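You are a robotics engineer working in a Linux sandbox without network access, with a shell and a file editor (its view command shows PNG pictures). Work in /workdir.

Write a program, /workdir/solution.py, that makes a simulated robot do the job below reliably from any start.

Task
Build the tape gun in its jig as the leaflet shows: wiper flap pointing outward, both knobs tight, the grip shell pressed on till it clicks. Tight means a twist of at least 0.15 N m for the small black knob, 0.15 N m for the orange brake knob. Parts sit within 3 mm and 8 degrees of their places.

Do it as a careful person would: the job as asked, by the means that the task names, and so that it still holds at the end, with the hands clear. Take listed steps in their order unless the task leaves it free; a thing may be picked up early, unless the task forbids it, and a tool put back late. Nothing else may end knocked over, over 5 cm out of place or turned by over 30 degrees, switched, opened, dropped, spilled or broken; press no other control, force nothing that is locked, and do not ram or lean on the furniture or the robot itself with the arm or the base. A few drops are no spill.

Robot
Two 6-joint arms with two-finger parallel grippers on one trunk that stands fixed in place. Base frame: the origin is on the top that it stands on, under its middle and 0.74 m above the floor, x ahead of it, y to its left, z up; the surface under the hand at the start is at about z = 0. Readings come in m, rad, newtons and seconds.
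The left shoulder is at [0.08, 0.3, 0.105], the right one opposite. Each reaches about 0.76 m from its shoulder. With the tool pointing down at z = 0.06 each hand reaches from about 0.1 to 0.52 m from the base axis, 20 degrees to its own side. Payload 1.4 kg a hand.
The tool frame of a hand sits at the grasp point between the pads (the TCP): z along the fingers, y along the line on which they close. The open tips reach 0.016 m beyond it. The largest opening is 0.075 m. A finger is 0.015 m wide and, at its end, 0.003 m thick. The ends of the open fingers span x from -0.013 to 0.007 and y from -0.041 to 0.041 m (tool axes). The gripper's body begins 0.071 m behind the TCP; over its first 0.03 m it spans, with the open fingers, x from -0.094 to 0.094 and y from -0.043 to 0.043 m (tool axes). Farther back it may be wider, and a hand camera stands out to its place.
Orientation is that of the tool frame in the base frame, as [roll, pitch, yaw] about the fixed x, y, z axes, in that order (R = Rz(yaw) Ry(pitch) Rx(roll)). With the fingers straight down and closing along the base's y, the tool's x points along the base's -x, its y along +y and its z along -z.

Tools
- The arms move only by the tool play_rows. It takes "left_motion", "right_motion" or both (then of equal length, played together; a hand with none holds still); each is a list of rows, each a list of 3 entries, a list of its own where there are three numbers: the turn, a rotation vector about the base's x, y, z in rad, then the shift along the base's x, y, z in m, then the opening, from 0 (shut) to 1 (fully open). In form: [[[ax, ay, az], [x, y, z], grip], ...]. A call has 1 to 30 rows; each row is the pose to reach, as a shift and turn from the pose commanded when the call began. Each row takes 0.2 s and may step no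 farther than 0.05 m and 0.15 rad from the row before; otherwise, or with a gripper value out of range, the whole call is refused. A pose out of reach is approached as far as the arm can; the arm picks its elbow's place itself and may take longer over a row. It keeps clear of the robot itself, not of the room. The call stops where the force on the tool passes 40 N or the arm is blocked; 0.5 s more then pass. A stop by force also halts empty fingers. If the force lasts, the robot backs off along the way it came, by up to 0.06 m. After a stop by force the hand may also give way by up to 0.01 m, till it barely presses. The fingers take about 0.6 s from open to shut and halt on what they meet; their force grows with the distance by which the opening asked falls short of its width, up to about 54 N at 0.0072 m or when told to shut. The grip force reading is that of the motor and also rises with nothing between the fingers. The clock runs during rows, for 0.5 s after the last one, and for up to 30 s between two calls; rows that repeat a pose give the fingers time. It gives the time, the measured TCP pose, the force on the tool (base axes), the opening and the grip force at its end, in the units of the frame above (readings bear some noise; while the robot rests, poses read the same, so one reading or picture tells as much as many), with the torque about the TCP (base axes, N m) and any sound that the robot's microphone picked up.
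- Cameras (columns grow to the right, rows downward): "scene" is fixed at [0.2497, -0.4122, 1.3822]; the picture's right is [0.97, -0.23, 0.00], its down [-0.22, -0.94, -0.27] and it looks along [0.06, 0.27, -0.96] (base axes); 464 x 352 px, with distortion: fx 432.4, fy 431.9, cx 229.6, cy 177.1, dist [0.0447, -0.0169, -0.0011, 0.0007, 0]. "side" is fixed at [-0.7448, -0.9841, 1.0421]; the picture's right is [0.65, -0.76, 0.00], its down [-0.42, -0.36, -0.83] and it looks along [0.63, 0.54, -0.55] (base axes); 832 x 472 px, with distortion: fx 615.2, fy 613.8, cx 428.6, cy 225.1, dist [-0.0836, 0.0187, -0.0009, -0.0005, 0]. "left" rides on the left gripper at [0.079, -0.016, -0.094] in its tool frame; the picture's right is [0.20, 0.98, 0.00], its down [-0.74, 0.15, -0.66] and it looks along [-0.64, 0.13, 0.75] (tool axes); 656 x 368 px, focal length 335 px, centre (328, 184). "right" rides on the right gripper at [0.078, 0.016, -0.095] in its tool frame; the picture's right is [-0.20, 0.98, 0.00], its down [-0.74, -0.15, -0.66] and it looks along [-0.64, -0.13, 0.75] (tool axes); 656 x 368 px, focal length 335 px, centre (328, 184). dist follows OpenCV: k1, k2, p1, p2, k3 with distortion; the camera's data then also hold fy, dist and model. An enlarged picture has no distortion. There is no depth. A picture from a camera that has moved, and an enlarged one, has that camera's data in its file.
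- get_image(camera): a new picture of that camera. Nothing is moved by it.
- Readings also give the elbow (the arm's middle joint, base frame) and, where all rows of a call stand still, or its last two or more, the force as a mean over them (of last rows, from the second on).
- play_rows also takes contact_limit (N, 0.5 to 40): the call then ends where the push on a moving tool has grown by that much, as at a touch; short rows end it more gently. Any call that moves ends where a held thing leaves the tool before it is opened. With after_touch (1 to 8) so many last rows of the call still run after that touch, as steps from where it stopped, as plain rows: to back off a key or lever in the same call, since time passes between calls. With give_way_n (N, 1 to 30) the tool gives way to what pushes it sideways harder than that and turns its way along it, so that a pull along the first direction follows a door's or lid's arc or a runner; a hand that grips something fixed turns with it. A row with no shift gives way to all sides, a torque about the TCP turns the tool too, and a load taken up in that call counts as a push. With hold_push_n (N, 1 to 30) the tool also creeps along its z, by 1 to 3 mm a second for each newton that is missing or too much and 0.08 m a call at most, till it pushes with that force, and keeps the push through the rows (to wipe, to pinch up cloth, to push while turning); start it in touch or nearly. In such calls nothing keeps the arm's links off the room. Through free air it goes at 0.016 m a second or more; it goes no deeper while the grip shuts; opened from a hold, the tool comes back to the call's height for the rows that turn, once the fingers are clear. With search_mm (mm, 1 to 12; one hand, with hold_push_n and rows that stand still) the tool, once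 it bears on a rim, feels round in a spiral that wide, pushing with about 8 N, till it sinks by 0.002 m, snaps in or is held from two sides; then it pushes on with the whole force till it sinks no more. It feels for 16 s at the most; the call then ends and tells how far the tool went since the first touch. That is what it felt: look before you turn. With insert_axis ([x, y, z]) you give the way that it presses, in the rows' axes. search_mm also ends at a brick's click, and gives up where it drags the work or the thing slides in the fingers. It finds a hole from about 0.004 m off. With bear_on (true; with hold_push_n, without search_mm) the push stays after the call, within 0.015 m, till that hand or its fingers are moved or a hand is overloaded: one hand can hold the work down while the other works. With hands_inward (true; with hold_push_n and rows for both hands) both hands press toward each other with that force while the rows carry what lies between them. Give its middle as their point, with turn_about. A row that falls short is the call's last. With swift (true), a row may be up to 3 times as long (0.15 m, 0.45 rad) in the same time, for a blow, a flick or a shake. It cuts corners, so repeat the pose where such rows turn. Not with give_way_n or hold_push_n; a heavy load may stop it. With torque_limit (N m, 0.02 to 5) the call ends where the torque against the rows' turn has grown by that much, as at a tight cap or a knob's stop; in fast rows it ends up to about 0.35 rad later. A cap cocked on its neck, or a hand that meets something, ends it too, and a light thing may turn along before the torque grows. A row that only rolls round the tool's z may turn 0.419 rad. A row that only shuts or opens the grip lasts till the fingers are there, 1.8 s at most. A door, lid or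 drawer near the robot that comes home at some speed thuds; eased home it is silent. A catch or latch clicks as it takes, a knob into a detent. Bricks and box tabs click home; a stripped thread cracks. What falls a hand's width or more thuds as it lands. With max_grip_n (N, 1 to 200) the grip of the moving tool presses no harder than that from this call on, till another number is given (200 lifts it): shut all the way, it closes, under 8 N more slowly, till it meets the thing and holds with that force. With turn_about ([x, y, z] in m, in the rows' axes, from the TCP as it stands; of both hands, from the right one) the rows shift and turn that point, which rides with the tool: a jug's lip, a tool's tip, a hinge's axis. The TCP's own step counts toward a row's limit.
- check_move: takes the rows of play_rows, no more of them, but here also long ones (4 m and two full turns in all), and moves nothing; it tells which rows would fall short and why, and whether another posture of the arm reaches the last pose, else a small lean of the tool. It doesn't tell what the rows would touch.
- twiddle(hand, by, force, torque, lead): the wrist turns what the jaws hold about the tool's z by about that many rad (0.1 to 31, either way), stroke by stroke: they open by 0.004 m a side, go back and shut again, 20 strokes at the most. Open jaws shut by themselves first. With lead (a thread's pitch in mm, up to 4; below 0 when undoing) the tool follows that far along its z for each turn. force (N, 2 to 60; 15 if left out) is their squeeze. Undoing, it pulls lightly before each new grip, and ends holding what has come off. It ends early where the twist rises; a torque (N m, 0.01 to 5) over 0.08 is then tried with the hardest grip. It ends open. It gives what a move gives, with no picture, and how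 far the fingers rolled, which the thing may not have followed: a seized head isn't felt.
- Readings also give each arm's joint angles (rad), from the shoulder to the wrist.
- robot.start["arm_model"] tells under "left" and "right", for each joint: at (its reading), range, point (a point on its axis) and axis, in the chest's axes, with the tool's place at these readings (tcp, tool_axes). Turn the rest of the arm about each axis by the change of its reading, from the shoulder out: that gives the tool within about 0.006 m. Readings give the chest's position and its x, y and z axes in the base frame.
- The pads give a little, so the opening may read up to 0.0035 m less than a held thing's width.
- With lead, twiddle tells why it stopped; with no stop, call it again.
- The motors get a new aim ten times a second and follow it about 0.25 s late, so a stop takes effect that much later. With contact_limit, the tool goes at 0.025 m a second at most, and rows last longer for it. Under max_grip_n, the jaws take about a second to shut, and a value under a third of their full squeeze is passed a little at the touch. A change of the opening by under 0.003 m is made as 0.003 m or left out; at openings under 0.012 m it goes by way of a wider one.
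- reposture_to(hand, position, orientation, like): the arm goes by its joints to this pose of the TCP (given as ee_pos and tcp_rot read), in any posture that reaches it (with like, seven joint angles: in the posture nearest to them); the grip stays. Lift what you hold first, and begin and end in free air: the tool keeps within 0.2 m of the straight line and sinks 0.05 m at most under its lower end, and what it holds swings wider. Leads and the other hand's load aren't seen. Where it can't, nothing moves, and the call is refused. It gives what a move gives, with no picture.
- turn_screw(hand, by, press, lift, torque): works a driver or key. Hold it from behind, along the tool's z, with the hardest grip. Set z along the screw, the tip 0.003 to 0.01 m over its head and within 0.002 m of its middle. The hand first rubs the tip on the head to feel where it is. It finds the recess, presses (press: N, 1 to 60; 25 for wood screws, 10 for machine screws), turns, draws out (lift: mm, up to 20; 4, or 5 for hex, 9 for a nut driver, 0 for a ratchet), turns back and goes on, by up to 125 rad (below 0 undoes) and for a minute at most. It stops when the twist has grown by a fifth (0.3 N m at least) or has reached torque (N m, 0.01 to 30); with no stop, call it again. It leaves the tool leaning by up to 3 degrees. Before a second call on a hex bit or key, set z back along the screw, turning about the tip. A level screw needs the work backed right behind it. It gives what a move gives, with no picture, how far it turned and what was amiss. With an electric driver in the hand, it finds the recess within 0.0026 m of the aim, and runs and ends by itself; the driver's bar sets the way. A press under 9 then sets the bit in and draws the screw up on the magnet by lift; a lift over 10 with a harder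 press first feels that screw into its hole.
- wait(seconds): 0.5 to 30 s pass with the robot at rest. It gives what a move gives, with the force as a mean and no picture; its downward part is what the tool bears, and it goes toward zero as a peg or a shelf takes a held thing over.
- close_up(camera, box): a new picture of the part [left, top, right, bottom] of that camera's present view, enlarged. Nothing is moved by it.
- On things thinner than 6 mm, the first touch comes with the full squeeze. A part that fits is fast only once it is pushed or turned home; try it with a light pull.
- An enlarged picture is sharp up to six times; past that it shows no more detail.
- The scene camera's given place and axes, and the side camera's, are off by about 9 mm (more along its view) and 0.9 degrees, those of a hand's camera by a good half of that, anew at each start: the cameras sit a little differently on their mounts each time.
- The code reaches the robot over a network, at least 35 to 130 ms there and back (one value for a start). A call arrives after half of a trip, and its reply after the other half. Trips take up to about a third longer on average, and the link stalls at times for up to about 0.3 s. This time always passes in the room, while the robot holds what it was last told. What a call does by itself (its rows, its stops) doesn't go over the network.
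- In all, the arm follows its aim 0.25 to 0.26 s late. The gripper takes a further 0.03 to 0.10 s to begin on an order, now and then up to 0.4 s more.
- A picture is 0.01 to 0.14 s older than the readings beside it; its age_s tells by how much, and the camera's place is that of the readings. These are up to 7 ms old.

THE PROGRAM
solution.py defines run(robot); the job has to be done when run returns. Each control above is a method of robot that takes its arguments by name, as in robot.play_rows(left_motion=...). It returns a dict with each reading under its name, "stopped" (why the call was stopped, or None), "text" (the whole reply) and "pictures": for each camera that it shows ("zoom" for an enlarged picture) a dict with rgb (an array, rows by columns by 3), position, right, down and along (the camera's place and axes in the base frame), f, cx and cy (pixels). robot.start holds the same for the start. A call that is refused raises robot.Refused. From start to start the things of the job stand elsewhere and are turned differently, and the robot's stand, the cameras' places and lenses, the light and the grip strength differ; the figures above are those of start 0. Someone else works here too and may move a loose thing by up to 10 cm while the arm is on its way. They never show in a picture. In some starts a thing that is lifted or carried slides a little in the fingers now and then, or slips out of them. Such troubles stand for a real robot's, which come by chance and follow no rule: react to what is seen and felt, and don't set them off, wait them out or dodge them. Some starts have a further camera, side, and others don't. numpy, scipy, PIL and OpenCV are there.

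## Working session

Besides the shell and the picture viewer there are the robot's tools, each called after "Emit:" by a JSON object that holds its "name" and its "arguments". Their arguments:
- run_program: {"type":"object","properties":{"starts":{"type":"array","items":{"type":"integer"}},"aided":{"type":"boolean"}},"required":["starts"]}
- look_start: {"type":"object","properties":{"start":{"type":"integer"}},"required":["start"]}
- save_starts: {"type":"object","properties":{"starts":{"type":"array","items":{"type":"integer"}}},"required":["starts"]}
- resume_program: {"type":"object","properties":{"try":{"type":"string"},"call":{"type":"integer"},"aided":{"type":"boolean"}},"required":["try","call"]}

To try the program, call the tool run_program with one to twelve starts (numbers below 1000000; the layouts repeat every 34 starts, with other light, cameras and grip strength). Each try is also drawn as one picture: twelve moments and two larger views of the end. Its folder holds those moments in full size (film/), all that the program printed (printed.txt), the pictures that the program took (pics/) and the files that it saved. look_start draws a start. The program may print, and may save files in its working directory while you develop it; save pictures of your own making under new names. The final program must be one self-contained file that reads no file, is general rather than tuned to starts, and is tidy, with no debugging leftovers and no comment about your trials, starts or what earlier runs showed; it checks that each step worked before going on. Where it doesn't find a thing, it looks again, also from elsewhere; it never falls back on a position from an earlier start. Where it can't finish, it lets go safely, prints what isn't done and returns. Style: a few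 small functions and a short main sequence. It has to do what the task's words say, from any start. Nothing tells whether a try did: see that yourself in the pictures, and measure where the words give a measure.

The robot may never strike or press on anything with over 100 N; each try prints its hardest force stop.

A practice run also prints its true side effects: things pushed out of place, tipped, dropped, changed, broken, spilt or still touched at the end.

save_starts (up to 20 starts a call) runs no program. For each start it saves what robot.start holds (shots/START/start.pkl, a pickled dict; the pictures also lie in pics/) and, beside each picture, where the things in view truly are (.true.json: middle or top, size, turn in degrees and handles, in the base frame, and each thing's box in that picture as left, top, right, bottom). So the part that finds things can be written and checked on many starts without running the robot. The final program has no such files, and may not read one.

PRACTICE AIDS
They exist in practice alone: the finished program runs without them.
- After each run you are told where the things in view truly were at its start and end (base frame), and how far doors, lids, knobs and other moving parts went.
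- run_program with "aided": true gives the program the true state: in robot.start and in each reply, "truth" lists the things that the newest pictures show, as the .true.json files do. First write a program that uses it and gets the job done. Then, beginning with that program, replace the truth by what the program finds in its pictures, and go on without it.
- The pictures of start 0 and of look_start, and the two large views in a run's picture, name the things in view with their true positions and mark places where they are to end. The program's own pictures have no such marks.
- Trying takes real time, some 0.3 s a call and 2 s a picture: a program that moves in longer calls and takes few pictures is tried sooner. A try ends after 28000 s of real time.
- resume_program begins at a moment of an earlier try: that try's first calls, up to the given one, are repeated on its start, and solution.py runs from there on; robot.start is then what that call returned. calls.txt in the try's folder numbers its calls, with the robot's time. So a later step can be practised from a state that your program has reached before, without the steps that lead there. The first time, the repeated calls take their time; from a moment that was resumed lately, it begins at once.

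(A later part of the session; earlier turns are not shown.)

View /workdir/view/a.png

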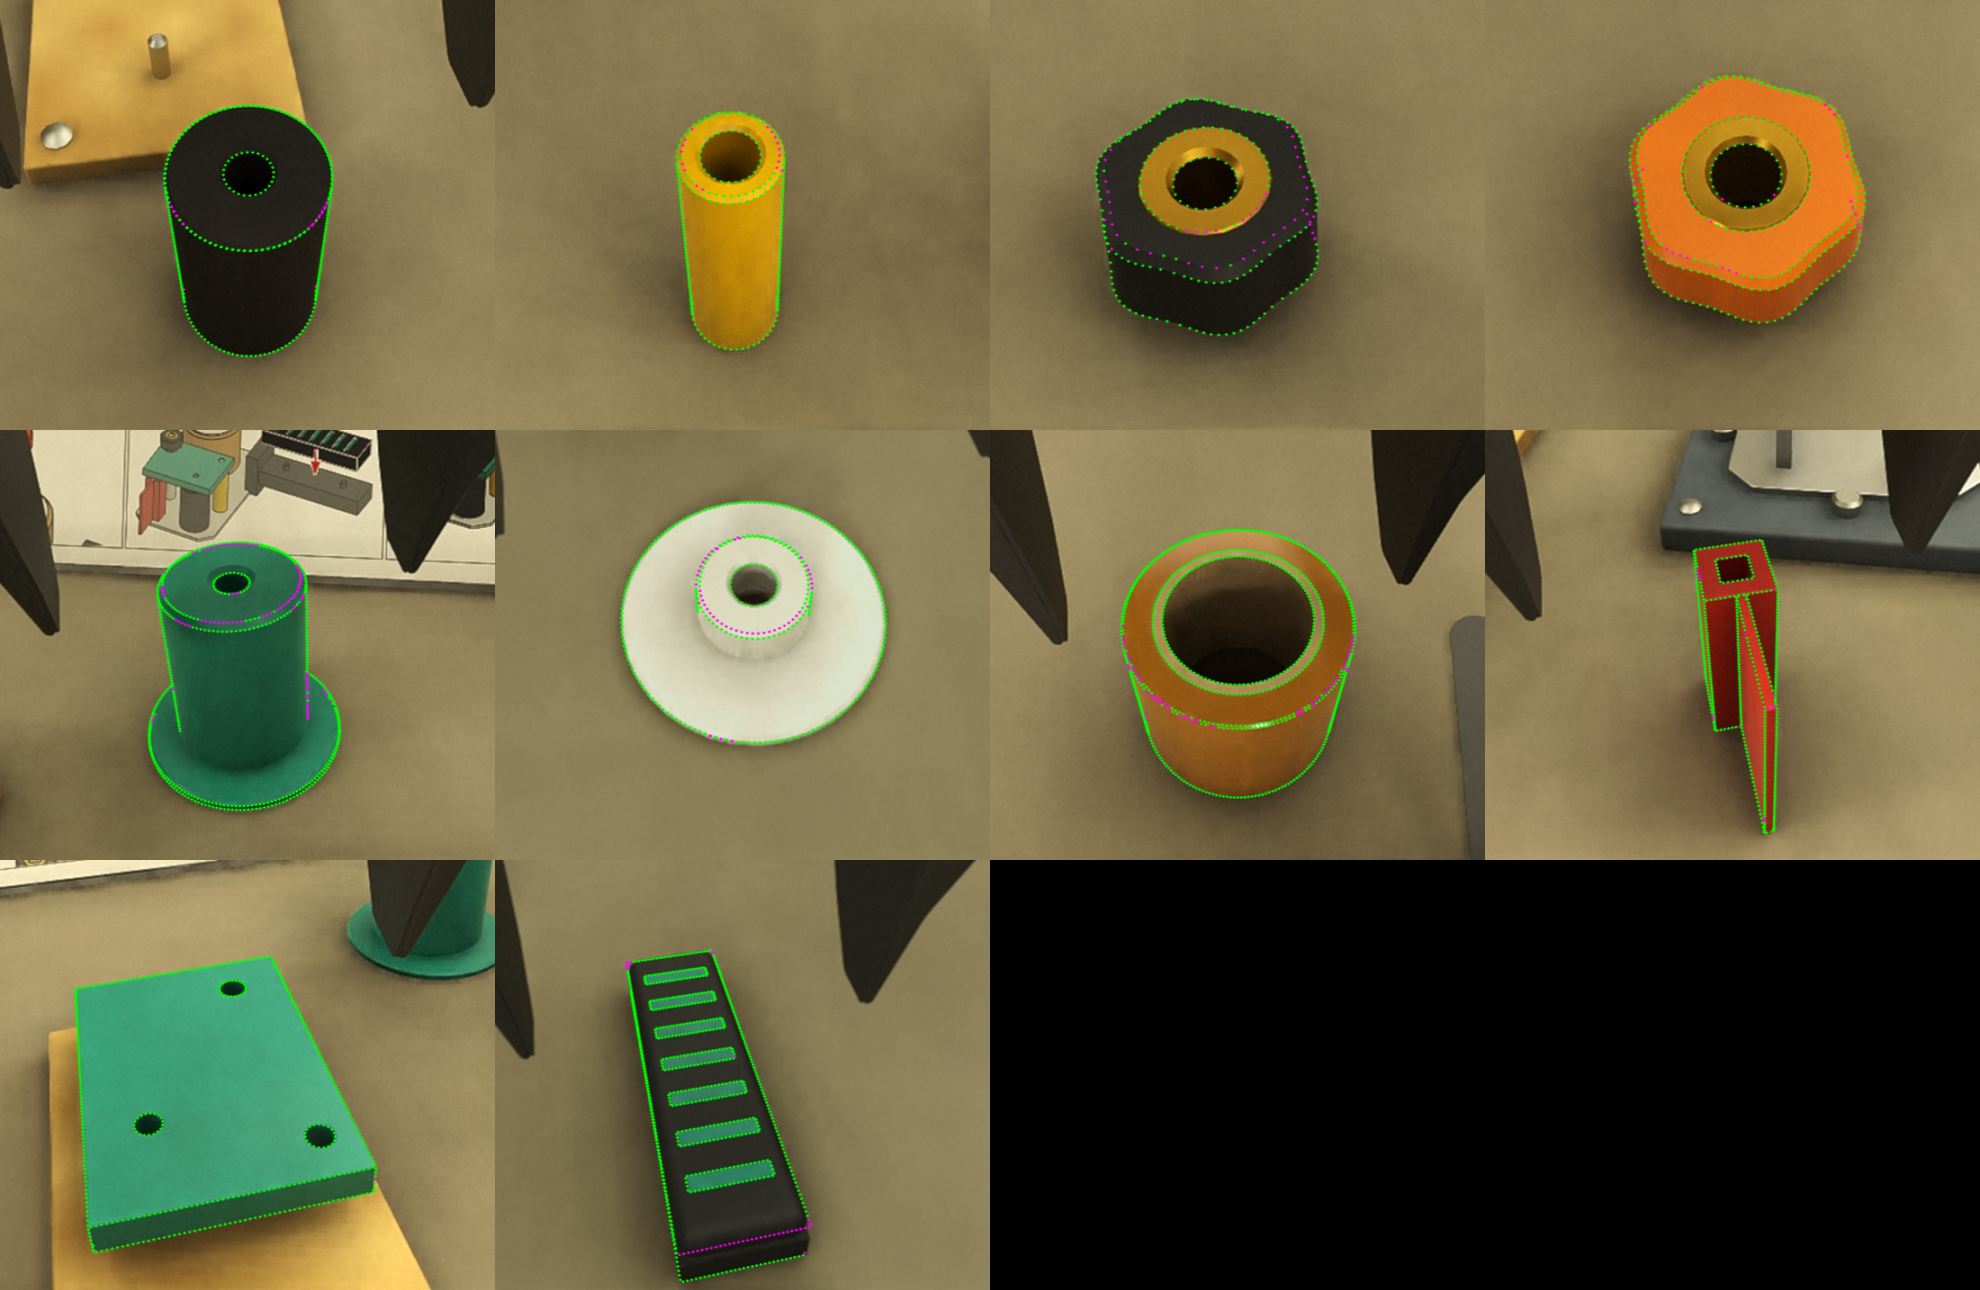

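```bash
cd /workdir && ls && wc -l src/*.py dev/*.py && cat build.sh && cat src/a_geometry.py src/b_shapes.py
```

```text
__pycache__
build.sh
ck
dev
pics
runs
shots
solution.py
src
start0
view
   144 src/a_geometry.py
   205 src/b_shapes.py
    94 src/c_vision.py
   164 src/d_arm.py
    85 src/e_parts.py
   116 src/f_finding.py
   248 src/g_cell.py
    36 src/g_survey.py
   170 src/h_steps.py
    28 dev/bundle.py
    61 dev/dims.py
    16 dev/drawing.py
     5 dev/edit.py
    31 dev/exp1.py
    39 dev/exp2.py
    26 dev/exp3.py
    24 dev/exp4.py
    31 dev/fingerfit.py
    17 dev/guard.py
    58 dev/harness.py
    34 dev/jigmodel.py
    43 dev/kin.py
    25 dev/kin0.py
    46 dev/kincal.py
     7 dev/lib.py
    13 dev/logger.py
    12 dev/mont.py
    25 dev/offline.py
    64 dev/partfit.py
    12 dev/t.py
    10 dev/table.py
    17 dev/truth.py
    21 dev/util.py
   140 dev/vis.py
     7 dev/x1.py
    18 dev/x2.py
    16 dev/x3.py
    21 dev/x4.py
    22 dev/x5.py
    17 dev/x6.py
  2168 total
#!/bin/bash
# build.sh            -> final solution (no dev lines);  build.sh dev/x.py -> dev build
cd /workdir
if [ -z "$1" ]; then cat src/[a-z]_*.py | grep -v '#DEV' > solution.py
else cat src/[a-z]_*.py dev/harness.py "$@" > solution.py; fi
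python3 -m py_compile solution.py && wc -l solution.py
"""Builds the tape gun in its jig.

The scene camera finds the things. Each arm calibrates itself on the jig with its hand camera, and
each part is measured on the table and again in the fingers before it goes on its post.
Poses are 4 x 4 matrices in a world that is tied to the jig, with the table at z = 0.
"""
from collections import namedtuple

import cv2
import numpy as np
from scipy.spatial import ConvexHull
from scipy.spatial.transform import Rotation


class Trouble(Exception):
    """A step went wrong and may be tried anew."""


# ---------------------------------------------------------------- geometry

def rot(vector):
    return cv2.Rodrigues(np.array(vector, float))[0]


def rotvec(R):
    v = np.array([R[2, 1] - R[1, 2], R[0, 2] - R[2, 0], R[1, 0] - R[0, 1]]) / 2
    sin, cos = np.linalg.norm(v), (np.trace(R) - 1) / 2
    return v * np.arctan2(sin, cos) / max(sin, 1e-12) if cos > -.9 else Rotation.from_matrix(R).as_rotvec()


def pose(R=np.eye(3), p=(0, 0, 0)):
    T = np.eye(4)
    T[:3, :3], T[:3, 3] = R, p
    return T


def shift(x=0., y=0., z=0.):
    return pose(p=(x, y, z))


def turn(x=0., y=0., z=0.):
    return pose(rot((x, y, z)))


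def inv(T):
    return pose(T[:3, :3].T, -T[:3, :3].T @ T[:3, 3])


def apply(T, points):
    return points @ T[:3, :3].T + T[:3, 3]


def twist(x):
    return pose(rot(x[3:]), x[:3])


def untwist(T):
    return np.concatenate([T[:3, 3], rotvec(T[:3, :3])])


def adjoint(T):
    R = T[:3, :3]
    return np.block([[R, np.cross(T[:3, 3], R.T).T], [np.zeros((3, 3)), R]])


def weights(*sigmas):
    return np.diag(1 / np.array(sigmas) ** 2)


def distance(A, B):
    return np.linalg.norm(A[:3, 3] - B[:3, 3])


def angle(A, B):
    return np.linalg.norm(rotvec(A[:3, :3].T @ B[:3, :3]))


def circle(x, y, r, n=24):
    a = np.arange(n) * 2 * np.pi / n
    return np.c_[x + r * np.cos(a), y + r * np.sin(a)]


def rect(x0, x1, y0, y1):
    return np.array([[x0, y0], [x1, y0], [x1, y1], [x0, y1]], float)


def at(outline, z):
    return np.c_[outline, np.full(len(outline), z)]


# ---------------------------------------------------------------- kinematics

SIDE = {'left': 1, 'right': -1}
DOWN = pose(np.diag([-1., 1, -1]))
PIVOTS = np.array([[0, 0, 0], [.02, 0, .105], [.02, 0, .369], [.265, 0, .429], [.265, 0, .355], [.265, 0, .355]])
AXES = np.array([[0, 0, 1.], [0, 1, 0], [0, 1, 0], [0, 1, 0], [1, 0, 0], [0, 0, 1]])
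LOWEST = np.array([-2.58, -1.535, -1.535, -3.106, -1.535, -2.059])
HIGHEST = np.array([2.58, 2.059, 1.483, -.035, 1.535, 2.059])
MOUNT = {'left': twist([.0778, -.0162, -.0949, -.5996, -.4877, 1.3037]),
         'right': twist([.0779, .016, -.0959, -.5149, -.6324, 1.6898])}


def foot(hand):
    return np.array([.06, .3 * SIDE[hand], 0])


def forward(hand, q):
    R, p = np.eye(3), foot(hand)
    for pivot, axis, a in zip(PIVOTS, AXES, q):
        turned = R @ rot(axis * a)
        R, p = turned, p + (R - turned) @ pivot
    return pose(R @ DOWN[:3, :3], p + R @ (.221, 0, .1888))


def inverse(hand, T):
    """The six joint angles for a tool pose, or None beyond the arm's length."""
    x, z = T[:3, 0], T[:3, 2]
    v = T[:3, 3] - .1662 * z - .044 * x - foot(hand) - (0, 0, .105)
    q1 = np.arctan2(v[1], v[0])
    back = rot((0, 0, -q1))
    v, x, z = back @ v, back @ x, back @ z
    q5, pitch = np.arcsin(min(1, max(-1, z[1]))), np.arctan2(-z[0], -z[2])
    r, h = v[0] - .02 + .074 * np.sin(pitch), v[2] + .074 * np.cos(pitch)
    a, b, d = .264, np.hypot(.245, .06), np.hypot(r, h)
    if not .05 < d < a + b - .006:
        return None
    q2 = np.arctan2(r, h) - np.arccos((a * a + d * d - b * b) / (2 * a * d))
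    q3 = np.pi - np.arccos((a * a + b * b - d * d) / (2 * a * b)) - np.arctan2(.245, .06)
    x = -(rot((0, pitch, 0)) @ rot((q5, 0, 0))).T @ x
    return np.array([q1, q2, q3, pitch - q2 - q3, q5, np.arctan2(x[1], x[0])])


def gravity(q):
    """The torques that the arm's weight puts on its joints."""
    wrist = -1.49 * np.sin(q[1] + q[2] + q[3])
    elbow = wrist + 4.48 * np.cos(q[1] + q[2]) + 1.3 * np.sin(q[1] + q[2])
    return np.array([0, elbow + 7.68 * np.sin(q[1]), elbow, wrist, 0, 0])


def aimed(p, yaw, tilt=0., lean=0.):
    """A tool pose that points down, tilted toward the direction yaw."""
    return pose(p=p) @ turn(z=yaw) @ turn(y=-tilt) @ turn(x=lean) @ DOWN


# ---------------------------------------------------------------- shapes

class Shape:
    """Convex solids, painted patches and the edges by which they are known. Built in mm, used in m."""

    def __init__(self, step=1.):
        self.step = step
        self.points, self.tangents, self.walls = np.zeros((0, 3)), np.zeros((0, 3)), np.zeros((0, 4))
        self.solids, self.planes, self.patches = [], [], []

    def edge(self, points, tangents):
        self.points = np.vstack([self.points, points / 1000])
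        self.tangents = np.vstack([self.tangents, np.broadcast_to(tangents, points.shape)])
        return self

    def line(self, *corners):
        for a, b in zip(np.array(corners, float), np.array(corners[1:], float)):
            length = np.linalg.norm(b - a)
            n = max(1, round(length / self.step))
            self.edge(a + np.outer((np.arange(n) + .5) / n, b - a), (b - a) / length)
        return self

    def loop(self, outline, z):
        return self.line(*at(outline, z), (*outline[0], z))

    def ring(self, x, y, r, z):
        u = circle(0, 0, 1, max(10, round(2 * np.pi * r / self.step)))
        return self.edge(at(u * r + (x, y), z), at(u @ [[0, 1], [-1, 0]], 0))

    def hull(self, corners):
        self.solids.append(np.array(corners, float) / 1000)
        self.planes.append(np.unique(ConvexHull(self.solids[-1]).equations.round(7), axis=0))
        return self

    def block(self, outline, z0, z1):
        return self.hull(np.r_[at(outline, z0), at(outline, z1)])

    def prism(self, outline, z0, z1):
        for x, y in outline:
            self.line((x, y, z0), (x, y, z1))
        return self.loop(outline, z0).loop(outline, z1).block(outline, z0, z1)

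    def cylinder(self, x, y, r, z0, z1, rims=()):
        n = max(1, round((z1 - z0) / self.step))
        self.walls = np.vstack([self.walls, [np.array([x, y, z0 + (z1 - z0) * (i + .5) / n, r]) / 1000 for i in range(n)]])
        for z in rims:
            self.ring(x, y, r, z)
        return self.block(circle(x, y, r, 16), z0, z1)

    def paint(self, outline, z, colour):
        self.patches.append((at(outline, z) / 1000, colour))
        return self

    def join(self, other):
        self.edge(other.points * 1000, other.tangents)
        self.walls = np.vstack([self.walls, other.walls])
        self.solids, self.planes, self.patches = self.solids + other.solids, self.planes + other.planes, self.patches + other.patches
        return self

    def edges(self, eye):
        """Edge points and their directions, with the outlines that round walls show to this eye."""
        v = eye[:2] - self.walls[:, :2]
        toward = np.arctan2(v[:, 1], v[:, 0])
        aside = np.arccos(np.minimum(self.walls[:, 3] / np.maximum(np.linalg.norm(v, axis=1), 1e-9), 1))
        sides = [self.walls[:, :3] + self.walls[:, 3:] * np.c_[np.cos(a), np.sin(a), 0 * a]
                 for a in (toward + aside, toward - aside)]
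        return np.vstack([self.points, *sides]), np.vstack([self.tangents, np.tile([0, 0, 1.], (2 * len(v), 1))])

    def hides(self, points, eye, grow=-.00025):
        hidden = np.zeros(len(points), bool)
        for planes in self.planes:
            near, far = points @ planes[:, :3].T + planes[:, 3] - grow, planes[:, :3] @ eye + planes[:, 3] - grow
            t = near / np.where(near == far, 1e-12, near - far)
            enter = np.where(near > 0, np.where(far > 0, 2, t), 0).max(1)
            hidden |= enter < np.where((near <= 0) & (far > 0), t, 1).min(1)
        return hidden

    def contains(self, points, grow=0.):
        return np.any([(points @ p[:, :3].T + p[:, 3]).max(1) < grow for p in self.planes], axis=0)

    def skin(self, spacing):
        """Points spread over the surface."""
        points = []
        for corners in self.solids:
            for triangle in corners[ConvexHull(corners).simplices]:
                n = int(np.ptp(triangle, axis=0).max() / spacing * 2) + 1
                points.append(np.array([(i, j, n - i - j) for i in range(n + 1) for j in range(n + 1 - i)]) / n @ triangle)
        points = np.vstack(points)
        first = np.unique(np.round(points / spacing), axis=0, return_index=True)[1]
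        return np.vstack([points[first], *self.solids])


def finger_shape(opening, sides=(-1, 1)):
    shape = Shape(1.5)
    sections = [(15, -7.5, 6.2, 2.6), (-14, -27.5, 6.6, 7.1), (-40, -47, 7, 17.5), (-68, -94, 8, 25)]
    outline = [(7, 17.45, -40), (6.5, 7.07, -13.8), (6.17, 2.31, 13.9), (5.16, -.13, 14), (-7, 0, 13.9), (-37, 0, -27)]
    for side in sides:
        shape.line(*[(x, side * (y + opening * 500), z) for x, y, z in outline])
        for pair in zip(sections, sections[1:]):
            shape.hull(np.vstack([at(rect(x0, x1, side * opening * 500, side * (y + opening * 500)), z) for z, x0, x1, y in pair]))
    return shape


def palm_shape(hand):
    y = -16 * SIDE[hand]
    shape = Shape().block(rect(-94, 10, -50, 50), -215, -68).block(rect(62, 104, y - 22, y + 22), -125, -80)
    return shape.hull(np.r_[at(rect(70, 100, y - 10, y + 10), -110), at(rect(-10, 20, -12, 12), -165)])


def base_shape():
    shape = Shape(4.5).loop(rect(-93.4, 95.3, -115.4, 118.6), 11.5).block(rect(-93.4, 95.3, -115.4, 118.6), 0, 11.5)
    shape.step = 3.
    for x, y in (79.3, 62), (5.8, 105.6), (-39.2, 105.7), (.7, 6.6), (-44.2, 6.5), (-79.7, 58.2), (-79.5, 36.2):
        shape.ring(x, y, 4.6, 16.9).block(circle(x, y, 4.6, 12), 11.5, 16.9)
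    for x, y in rect(-84.2, 85.6, -106, 110):
        shape.ring(x, y, 3.2, 12.5)
    return shape


def frame_shape():
    plate = np.array([(74, 84), (74, 39), (56, 12), (-62, 12), (-74, 24), (-74, 90), (-64, 100), (58, 100)])
    shape = Shape(2.).loop(plate, 15).block(plate, 11.5, 15).paint(plate, 15, 'white').paint(rect(20, 52, -99, 16), 39, 'black')
    shape.cylinder(41, 66, 3.86, 15, 92, [15]).ring(41, 66, 3, 94)
    shape.cylinder(-26, 80, 5.86, 15, 66.9, [15, 66.9]).cylinder(-26, 80, 2.95, 66.9, 86.5).ring(-26, 80, 2, 88.3)
    shape.prism(rect(-62.8, -57.2, 77.2, 82.8), 15, 66.8)
    for x, y in (-54, 38), (-20, 26):
        shape.cylinder(x, y, 3.7, 15, 66.5, [15, 66.5]).cylinder(x, y, 2.3, 66.5, 74)
    shape.step = 3.
    shape.prism(rect(21.9, 49.8, -98.7, 4.8), 25.6, 39).prism(rect(18.9, 53, 4.8, 16.1), 11.5, 55.1)
    for y in -18, -78:
        shape.cylinder(36, y, 2.85, 39, 44.7, [39, 44.7])
    return shape.block(rect(20, 52, -100, 5), 11.5, 25)


def leaflet_shape():
    shape = Shape(6.).line((0, -210, 0), (0, 210, 0), (134, 210, 265), (134, -210, 265), (0, -210, 0))
    return shape.hull([(x, y, z) for x, z in ((0, 0), (134, 265), (138, 263), (4, 0)) for y in (-210, 210)])


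def stand_shape():
    """The room that the leaflet and its stand take."""
    shape = Shape()
    for x in range(0, 134, 8):
        shape.block(rect(x, 195, -210, 210), 0, min(265, 2 * x + 16))
    return shape


def roller_shape(r):
    shape = Shape().cylinder(0, 0, r, .7, 49.3, [.7, 49.3]).ring(0, 0, r - .7, 50).ring(0, 0, 5, 50).ring(0, 0, 4.3, 49.3)
    return shape.paint(circle(0, 0, 4.3), 50, 'black')


def wiper_shape():
    shape = Shape().prism(rect(-8, 8, -8, 8), 0, 50).prism(rect(-35.9, -8, -1, 1), .5, 49.5)
    return shape.loop(rect(-3.7, 3.7, -3.7, 3.7), 50).loop(rect(-3.7, 3.7, -3.7, 3.7), 0)


def cover_shape():
    shape = Shape().prism(rect(-28, 28, -38, 38), 0, 8)
    for x, y, r in (14, 26, 3.65), (20, -28, 3.06), (-14, -16, 3.06):
        shape.ring(x, y, r, 8).paint(circle(x, y, r), 8, 'black')
    return shape


def hub_shape():
    shape = Shape().cylinder(0, 0, 27, .5, 3.7, [.7, 3.5]).cylinder(0, 0, 18.24, 3.7, 51.3, [51])
    return shape.ring(0, 0, 4.53, 51.1).paint(circle(0, 0, 4.5), 52, 'black')


def roll_shape():
    shape = Shape().cylinder(0, 0, 29, .3, 47.3, [.5, 47.1]).ring(0, 0, 18.86, 47.8).ring(0, 0, 21.2, 47.8)
    return shape.paint(circle(0, 0, 21.2), 48, 'any')


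def disc_shape():
    shape = Shape().cylinder(0, 0, 26, .3, 3, [.7, 2.8]).cylinder(0, 0, 10.93, 3, 12.5, [12.4])
    return shape.ring(0, 0, 4.5, 12.6).paint(circle(0, 0, 4.5), 13, 'any')


def knob_shape(inner, outer, brass, bore):
    a = np.arange(48) * np.pi / 24
    lobes = circle(0, 0, 1, 48) * ((inner + outer) / 2 + (outer - inner) / 2 * np.cos(6 * a))[:, None]
    shape = Shape().loop(lobes, 5).loop(lobes, 14.8).block(circle(0, 0, inner, 12), 5, 15).block(circle(0, 0, brass, 12), 0, 5)
    shape.ring(0, 0, brass, 16).ring(0, 0, bore, 15.2)
    return shape.paint(circle(0, 0, brass), 16, 'brass').paint(circle(0, 0, bore + .4), 16, 'any')


def shell_shape():
    shape = Shape().loop(rect(-13.7, 13.7, -49.2, 49.2), 15).block(rect(-14, 14, -49.5, 49.5), 0, 15.2)
    for y in range(-36, 37, 12):
        shape.loop(rect(-10.1, 10.1, y - 2, y + 2), 16).paint(rect(-10.1, 10.1, y - 2, y + 2), 16, 'green')
    return shape


BASE, FRAME, LEAFLET, STAND = base_shape(), frame_shape(), leaflet_shape(), stand_shape()
JIG = Shape().join(BASE).join(FRAME)
FINGER = finger_shape(0, [1]).skin(.0045)
PALM = {hand: palm_shape(hand).skin(.011) for hand in SIDE}


def hand_points(hand, opening):
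    finger = FINGER + (0, opening / 2, 0)
    return np.vstack([finger, finger * (1, -1, 1), PALM[hand]])
```

```bash
cd /workdir && cat src/c_vision.py src/d_arm.py
```

```text
# ---------------------------------------------------------------- measuring by edges

class Photo:
    def __init__(self, picture):
        self.rgb, self.f = picture['rgb'], picture['f']
        self.centre = np.array([picture['cx'], picture['cy']]) - .5
        self.size = np.array(self.rgb.shape[1::-1])
        u, _, v = np.linalg.svd(np.array([picture['right'], picture['down'], picture['along']]).T)
        self.T = pose(u @ v, picture['position'])
        self.zoom = 1.
        smooth = cv2.GaussianBlur((self.rgb / np.float32(255)) ** .75 * 255, (0, 0), .7)
        gx, gy = (cv2.Scharr(smooth, cv2.CV_32F, *d) / 32 for d in ((1, 0), (0, 1)))
        self.slopes = np.dstack([(gx * gx - gy * gy).mean(2), (2 * gx * gy).mean(2)])

    def project(self, points):
        return points[..., :2] / np.maximum(points[..., 2:], 1e-3) * self.f + self.centre

    def outline(self, shape, T, covers=()):
        """The edge points in view of a shape at T in the camera: in the shape, in the picture, and their normals."""
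        eye = inv(T)[:3, 3]
        points, tangents = shape.edges(eye)
        seen = apply(T, points)
        uv = self.project(seen)
        ok = (seen[:, 2] > .02) & (uv > 2).all(1) & (uv < self.size - 3).all(1)
        ok[ok] = ~shape.hides(points[ok], eye)
        for cover, place, grow in covers:
            ok[ok] = ~cover.hides(apply(inv(place), seen[ok]), inv(place)[:3, 3], grow)
        along = self.project(seen[ok] + 1e-4 * tangents[ok] @ T[:3, :3].T) - uv[ok]
        return points[ok], uv[ok], along[:, ::-1] * (1, -1) / np.maximum(np.linalg.norm(along, axis=1, keepdims=True), 1e-9)

    def nearest_edges(self, uv, normals, reach):
        """How far along each normal the picture has an edge, and how sure that is."""
        steps = np.arange(-np.ceil(reach) - 1, np.ceil(reach) + 1.1, .5)
        g = cv2.remap(self.slopes, np.float32(uv[:, None] + steps[:, None] * normals[:, None]), None, cv2.INTER_LINEAR)
        nx, ny = normals[:, :1], normals[:, 1:]
        g = np.sqrt(np.maximum(0, g[..., 0] * (nx * nx - ny * ny) + g[..., 1] * 2 * nx * ny))
        before, middle, after, steps = g[:, :-4], g[:, 2:-2], g[:, 4:], steps[2:-2]
        sure = ((middle >= g[:, 1:-3]) & (middle > g[:, 3:-1])) * middle ** 2 / (middle ** 2 + 16)
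        best = np.arange(len(uv)), (sure * np.sqrt(middle) * np.exp(-1.5 * (steps / reach) ** 2)).argmax(1)
        a, b, c = before[best], middle[best], after[best]
        return steps[best[1]] + np.clip((a - c) / np.minimum(2 * (a - 2 * b + c), -1e-6), -.6, .6), sure[best]

    def jacobian(self, T, points, normals):
        seen = apply(T, points)
        g = np.c_[normals, -(normals * seen[:, :2]).sum(1) / seen[:, 2]] * self.f / seen[:, 2:] @ T[:3, :3]
        return np.c_[g, np.cross(points, g)]

    def slide(self, shape, T, span, covers=()):
        """Slides the outline over the picture by up to span pixels; gives the best score and pose."""
        _, uv, normals = self.outline(shape, T, covers)
        if len(uv) < 8:
            return 0., T
        bins = np.round(np.arctan2(normals[:, 1], normals[:, 0]) / np.pi * 8).astype(int) % 8
        width = 2 * span + 1
        total = np.zeros((width, width), np.float32)
        for b in np.unique(bins):
            edges = np.maximum(0, self.slopes @ np.float32([np.cos(b * np.pi / 4), np.sin(b * np.pi / 4)]))
            edges = np.pad(cv2.GaussianBlur(edges / (edges + 60), (0, 0), 1.5), span, constant_values=.15)
            for u, v in uv[bins == b].round().astype(int):
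                total += edges[v:v + width, u:u + width]
        best = np.array(np.unravel_index(total.argmax(), total.shape))[::-1] - span
        old, new = (np.r_[uv.mean(0) + d - self.centre, self.f] for d in (0, best))
        return total.max() / len(uv), pose(rot(np.cross(old, new) / np.linalg.norm(old) / np.linalg.norm(new))) @ T


Fit = namedtuple('Fit', 'T information share count')


def fit(photos, shape, T, trust, reaches, covers=(), prior=None):
    """Moves the shape's pose T in the camera till its edges lie on those of the photos."""
    prior = T if prior is None else prior
    for reach in reaches:
        rows = []
        for photo in photos:
            points, uv, normals = photo.outline(shape, T, covers)
            if len(uv):
                k = photo.zoom ** .5
                offsets, sure = photo.nearest_edges(uv, normals, reach * k)
                rows.append((photo.jacobian(T, points, normals) / k, offsets / k, sure))
        if not rows:
            return Fit(T, np.zeros((6, 6)), 0., 0)
        J, offsets, sure = (np.concatenate(column) for column in zip(*rows))
        pull, step = trust @ untwist(inv(T) @ prior), np.zeros(6)
        for k in .6, .45, .3, .3:
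            w = sure / (1 + ((offsets - J @ step) / (k * reach)) ** 2) ** 2 / max(1, reach / 2) ** 2
            information = J.T * w @ J
            step = np.linalg.solve(information + trust, J.T * w @ offsets + pull)
        T = T @ twist(step)
    return Fit(T, information, float(np.mean(sure * (abs(offsets - J @ step) < 1))), len(offsets))


WIDE, NARROW = (10, 8, 6, 5, 4, 3, 3, 2, 2), (4, 3, 2, 2)


# ---------------------------------------------------------------- arms

JAWS = .075
SAG = np.array([0, .001, .005, .005, 0, 0])
# Camera mount, joint zeros, place of the foot and sag of three joints: how far each may be off.
SPREAD = np.array([.005] * 3 + [.008] * 3 + [.05] * 6 + [.02, .02, .008, .02, .02, .03] + [.001, .002, .002])
PLAY = np.diag([.0005] * 3 + [.002] * 3) ** 2
SHAKE = np.array([1, 1, -1, 1, -1, 1.])


class Arm:
    """One arm, with a model of its errors that it learns from its views of the jig."""

    def __init__(self, robot, hand):
        self.robot, self.hand = robot, hand
        self.errors, self.views, self.bias = np.zeros(len(SPREAD)), [], np.eye(4)
        self.seen_mount, self.mount_weight = MOUNT[hand], np.zeros((6, 6))
        self.grip, self.load, self.parked = 1., None, False
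        self.read(robot.start)
        self.aim, self.rests = self.q, 0

    def read(self, reply):
        q, side = reply[self.hand + '_joint angles'], SIDE[self.hand]
        self.q = np.array([-side * q[0], q[1], q[3] - np.pi / 2, q[4] - np.pi / 2, side * (q[5] - np.pi / 2), side * q[6]])
        self.opening, self.force = reply[self.hand + '_opening'], np.array(reply[self.hand + '_force'])
        self.elbow = np.array(reply[self.hand + '_elbow'])
        return reply

    def bend(self, q, errors):
        return errors[6:12] + (SAG + np.concatenate([[0], errors[18:], [0, 0]])) * gravity(q)

    def model(self, q, errors):
        return twist(errors[12:18]) @ forward(self.hand, q + self.bend(q, errors))

    def tool(self, q=None):
        """Where the tool truly is at these readings."""
        return self.bias @ self.model(self.q if q is None else q, self.errors)

    def joints(self, T):
        """The readings at which the tool truly is at T, or None."""
        q = inverse(self.hand, inv(self.bias @ twist(self.errors[12:18])) @ T)
        return None if q is None else q - self.bend(q - self.errors[6:12], self.errors)

    def slack(self, T):
        """How far the joints stay from their limits at T; below zero out of reach."""
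        q = self.joints(T)
        return -1. if q is None else min((q - LOWEST).min(), (HIGHEST - q).min())

    def mount(self):
        return MOUNT[self.hand] @ twist(self.errors[:6])

    def camera(self):
        return self.tool() @ self.mount()

    def fingers(self, grow=.0015):
        return finger_shape(self.opening + (.002 if self.load else 0)), inv(self.mount()), grow

    def body(self):
        """A rough shape of the whole arm."""
        T, shape = self.tool(), Shape()
        joints = [foot(self.hand), foot(self.hand) + (0, 0, .105), self.elbow, *apply(T, np.array([[-.044, 0, -.24], [-.044, 0, -.12]]))]
        for ends in zip(joints, joints[1:]):
            shape.hull(np.vstack([at(circle(0, 0, 45, 8), z) + end * 1000 for z in (-30, 30) for end in ends]))
        for corners in palm_shape(self.hand).solids + finger_shape(self.opening).solids:
            shape.hull(apply(T, corners) * 1000)
        return shape

    def photo(self):
        photo = Photo(self.robot.get_image(camera=self.hand)['pictures'][self.hand])
        q = inverse(self.hand, photo.T @ inv(MOUNT[self.hand]))
        self.q = self.q if q is None else q
        return photo

    def close_up(self, photo, points):
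        """An enlarged photo of these points of the camera's frame."""
        uv = np.clip(photo.project(points), 0, photo.size - 1)
        half = min(.5, max(1 / 12, ((np.ptp(uv, axis=0) + 24) / photo.size).max() / 2)) * photo.size
        middle = np.clip((uv.min(0) + uv.max(0)) / 2, half, photo.size - half)
        box = np.r_[middle - half, middle + half].round().astype(int).tolist()
        enlarged = Photo(self.robot.close_up(camera=self.hand, box=box)['pictures']['zoom'])
        enlarged.zoom = enlarged.f / photo.f
        return enlarged

    def misfit(self, errors, q, camera):
        mount = MOUNT[self.hand] @ twist(errors[:6])
        return untwist(inv(self.model(q, errors)) @ camera @ inv(mount))

    def learn(self, camera, doubt):
        """Takes in the true pose of the camera at the present readings; doubt is its covariance in the tool's frame."""
        self.views.append((self.q, camera, np.linalg.cholesky(np.linalg.inv(doubt + PLAY)).T))
        self.views = self.views[:12] + self.views[12:][-24:]

        def residuals(errors):
            mount = untwist(self.seen_mount @ inv(MOUNT[self.hand] @ twist(errors[:6])))
            return np.concatenate([errors / SPREAD, self.mount_weight @ mount] +
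                                  [weight @ self.misfit(errors, q, seen) for q, seen, weight in self.views])

        for _ in range(3 if len(self.views) < 6 else 1):
            r = residuals(self.errors)
            J = np.array([residuals(self.errors + step) - r for step in np.eye(len(SPREAD)) * 1e-6]).T / 1e-6
            self.errors = self.errors - np.linalg.lstsq(J, r, rcond=None)[0]
        rest = PLAY @ np.linalg.solve(doubt + PLAY, self.misfit(self.errors, self.q, camera))
        T = self.model(self.q, self.errors)
        self.bias = shift(*T[:3, :3] @ rest[:3])

    def play(self, path, opening=None, **options):
        """Runs through a list of joint angles, a row for each; gives the last reply."""
        self.grip = self.grip if opening is None else float(np.clip(opening / JAWS, 0, 1))
        for first in range(0, len(path), 30):
            start, rows = forward(self.hand, self.aim), []
            for self.aim in path[first:first + 30]:
                T = forward(self.hand, self.aim)
                rows.append([rotvec(T[:3, :3] @ start[:3, :3].T).tolist(), (T[:3, 3] - start[:3, 3]).tolist(), self.grip])
            reply = self.read(self.robot.play_rows(**{self.hand + '_motion': rows}, **options))
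            if reply['stopped']:
                note('   stopped:', reply['stopped'])  #DEV
                self.aim, self.rests = self.q, 0
                break
        return reply

    def steps(self, a, b, pace=.03):
        """Joint angles from a to b, starting and ending gently."""
        poses = [forward(self.hand, a + (b - a) * t) for t in np.linspace(0, 1, 9)]
        n = int(8 * 1.3 * max(max(distance(A, B) / pace, angle(A, B) / .13) for A, B in zip(poses, poses[1:]))) + 1
        t = np.arange(1, n + 1) / n
        return list(a + np.outer(t - .25 * np.sin(2 * np.pi * t) / (2 * np.pi), b - a))

    def straight(self, T, pace=.01):
        """Joint angles along a straight line of the tool from the present aim to T."""
        start = self.tool(self.aim)
        x = untwist(inv(start) @ T)
        n = int(max(np.linalg.norm(x[:3]) / pace, np.linalg.norm(x[3:]) / .1)) + 1
        path = [self.joints(start @ twist(x * (i + 1) / n)) for i in range(n)]
        if any(q is None for q in path):
            raise Trouble('a move is out of reach')
        return path

    def move(self, T, pace=.01, opening=None, **options):
        return self.play(self.straight(T, pace), opening, **options)

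    def settle(self, T, size=.02, rows=24):
        """Goes to T with a fading shake, which keeps the joints' friction from holding the tool off its aim."""
        path = self.straight(T)
        path += [path[-1] + SHAKE * size * (1 - k / (rows - 1)) * (-1) ** k for k in range(rows)]
        reply = self.play(path)
        self.rests += 1
        self.aim = self.aim + (self.q - self.aim) / min(self.rests, 4)
        return reply

    def wiggle(self, T, radius, rows=30):
        """Goes to T while circling ever wider about the way, so that a hole finds its post."""
        line = self.straight(T, distance(self.tool(self.aim), T) / (rows * .4) + 1e-6)
        path = []
        for k in range(rows):
            fade = min(1, (rows - 1 - k) / 5)
            r = radius * min(1, .4 + k / rows) * fade
            q = self.joints(shift(r * np.cos(1.75 * k), r * np.sin(1.75 * k)) @ self.tool(line[min(k, len(line) - 1)]))
            path.append((line[-1] if q is None else q) + SHAKE * .012 * fade * (-1) ** k)
        return self.play(path)

    def jaws(self, opening, **options):
        return self.play([self.aim] * 3, opening, **options)
```

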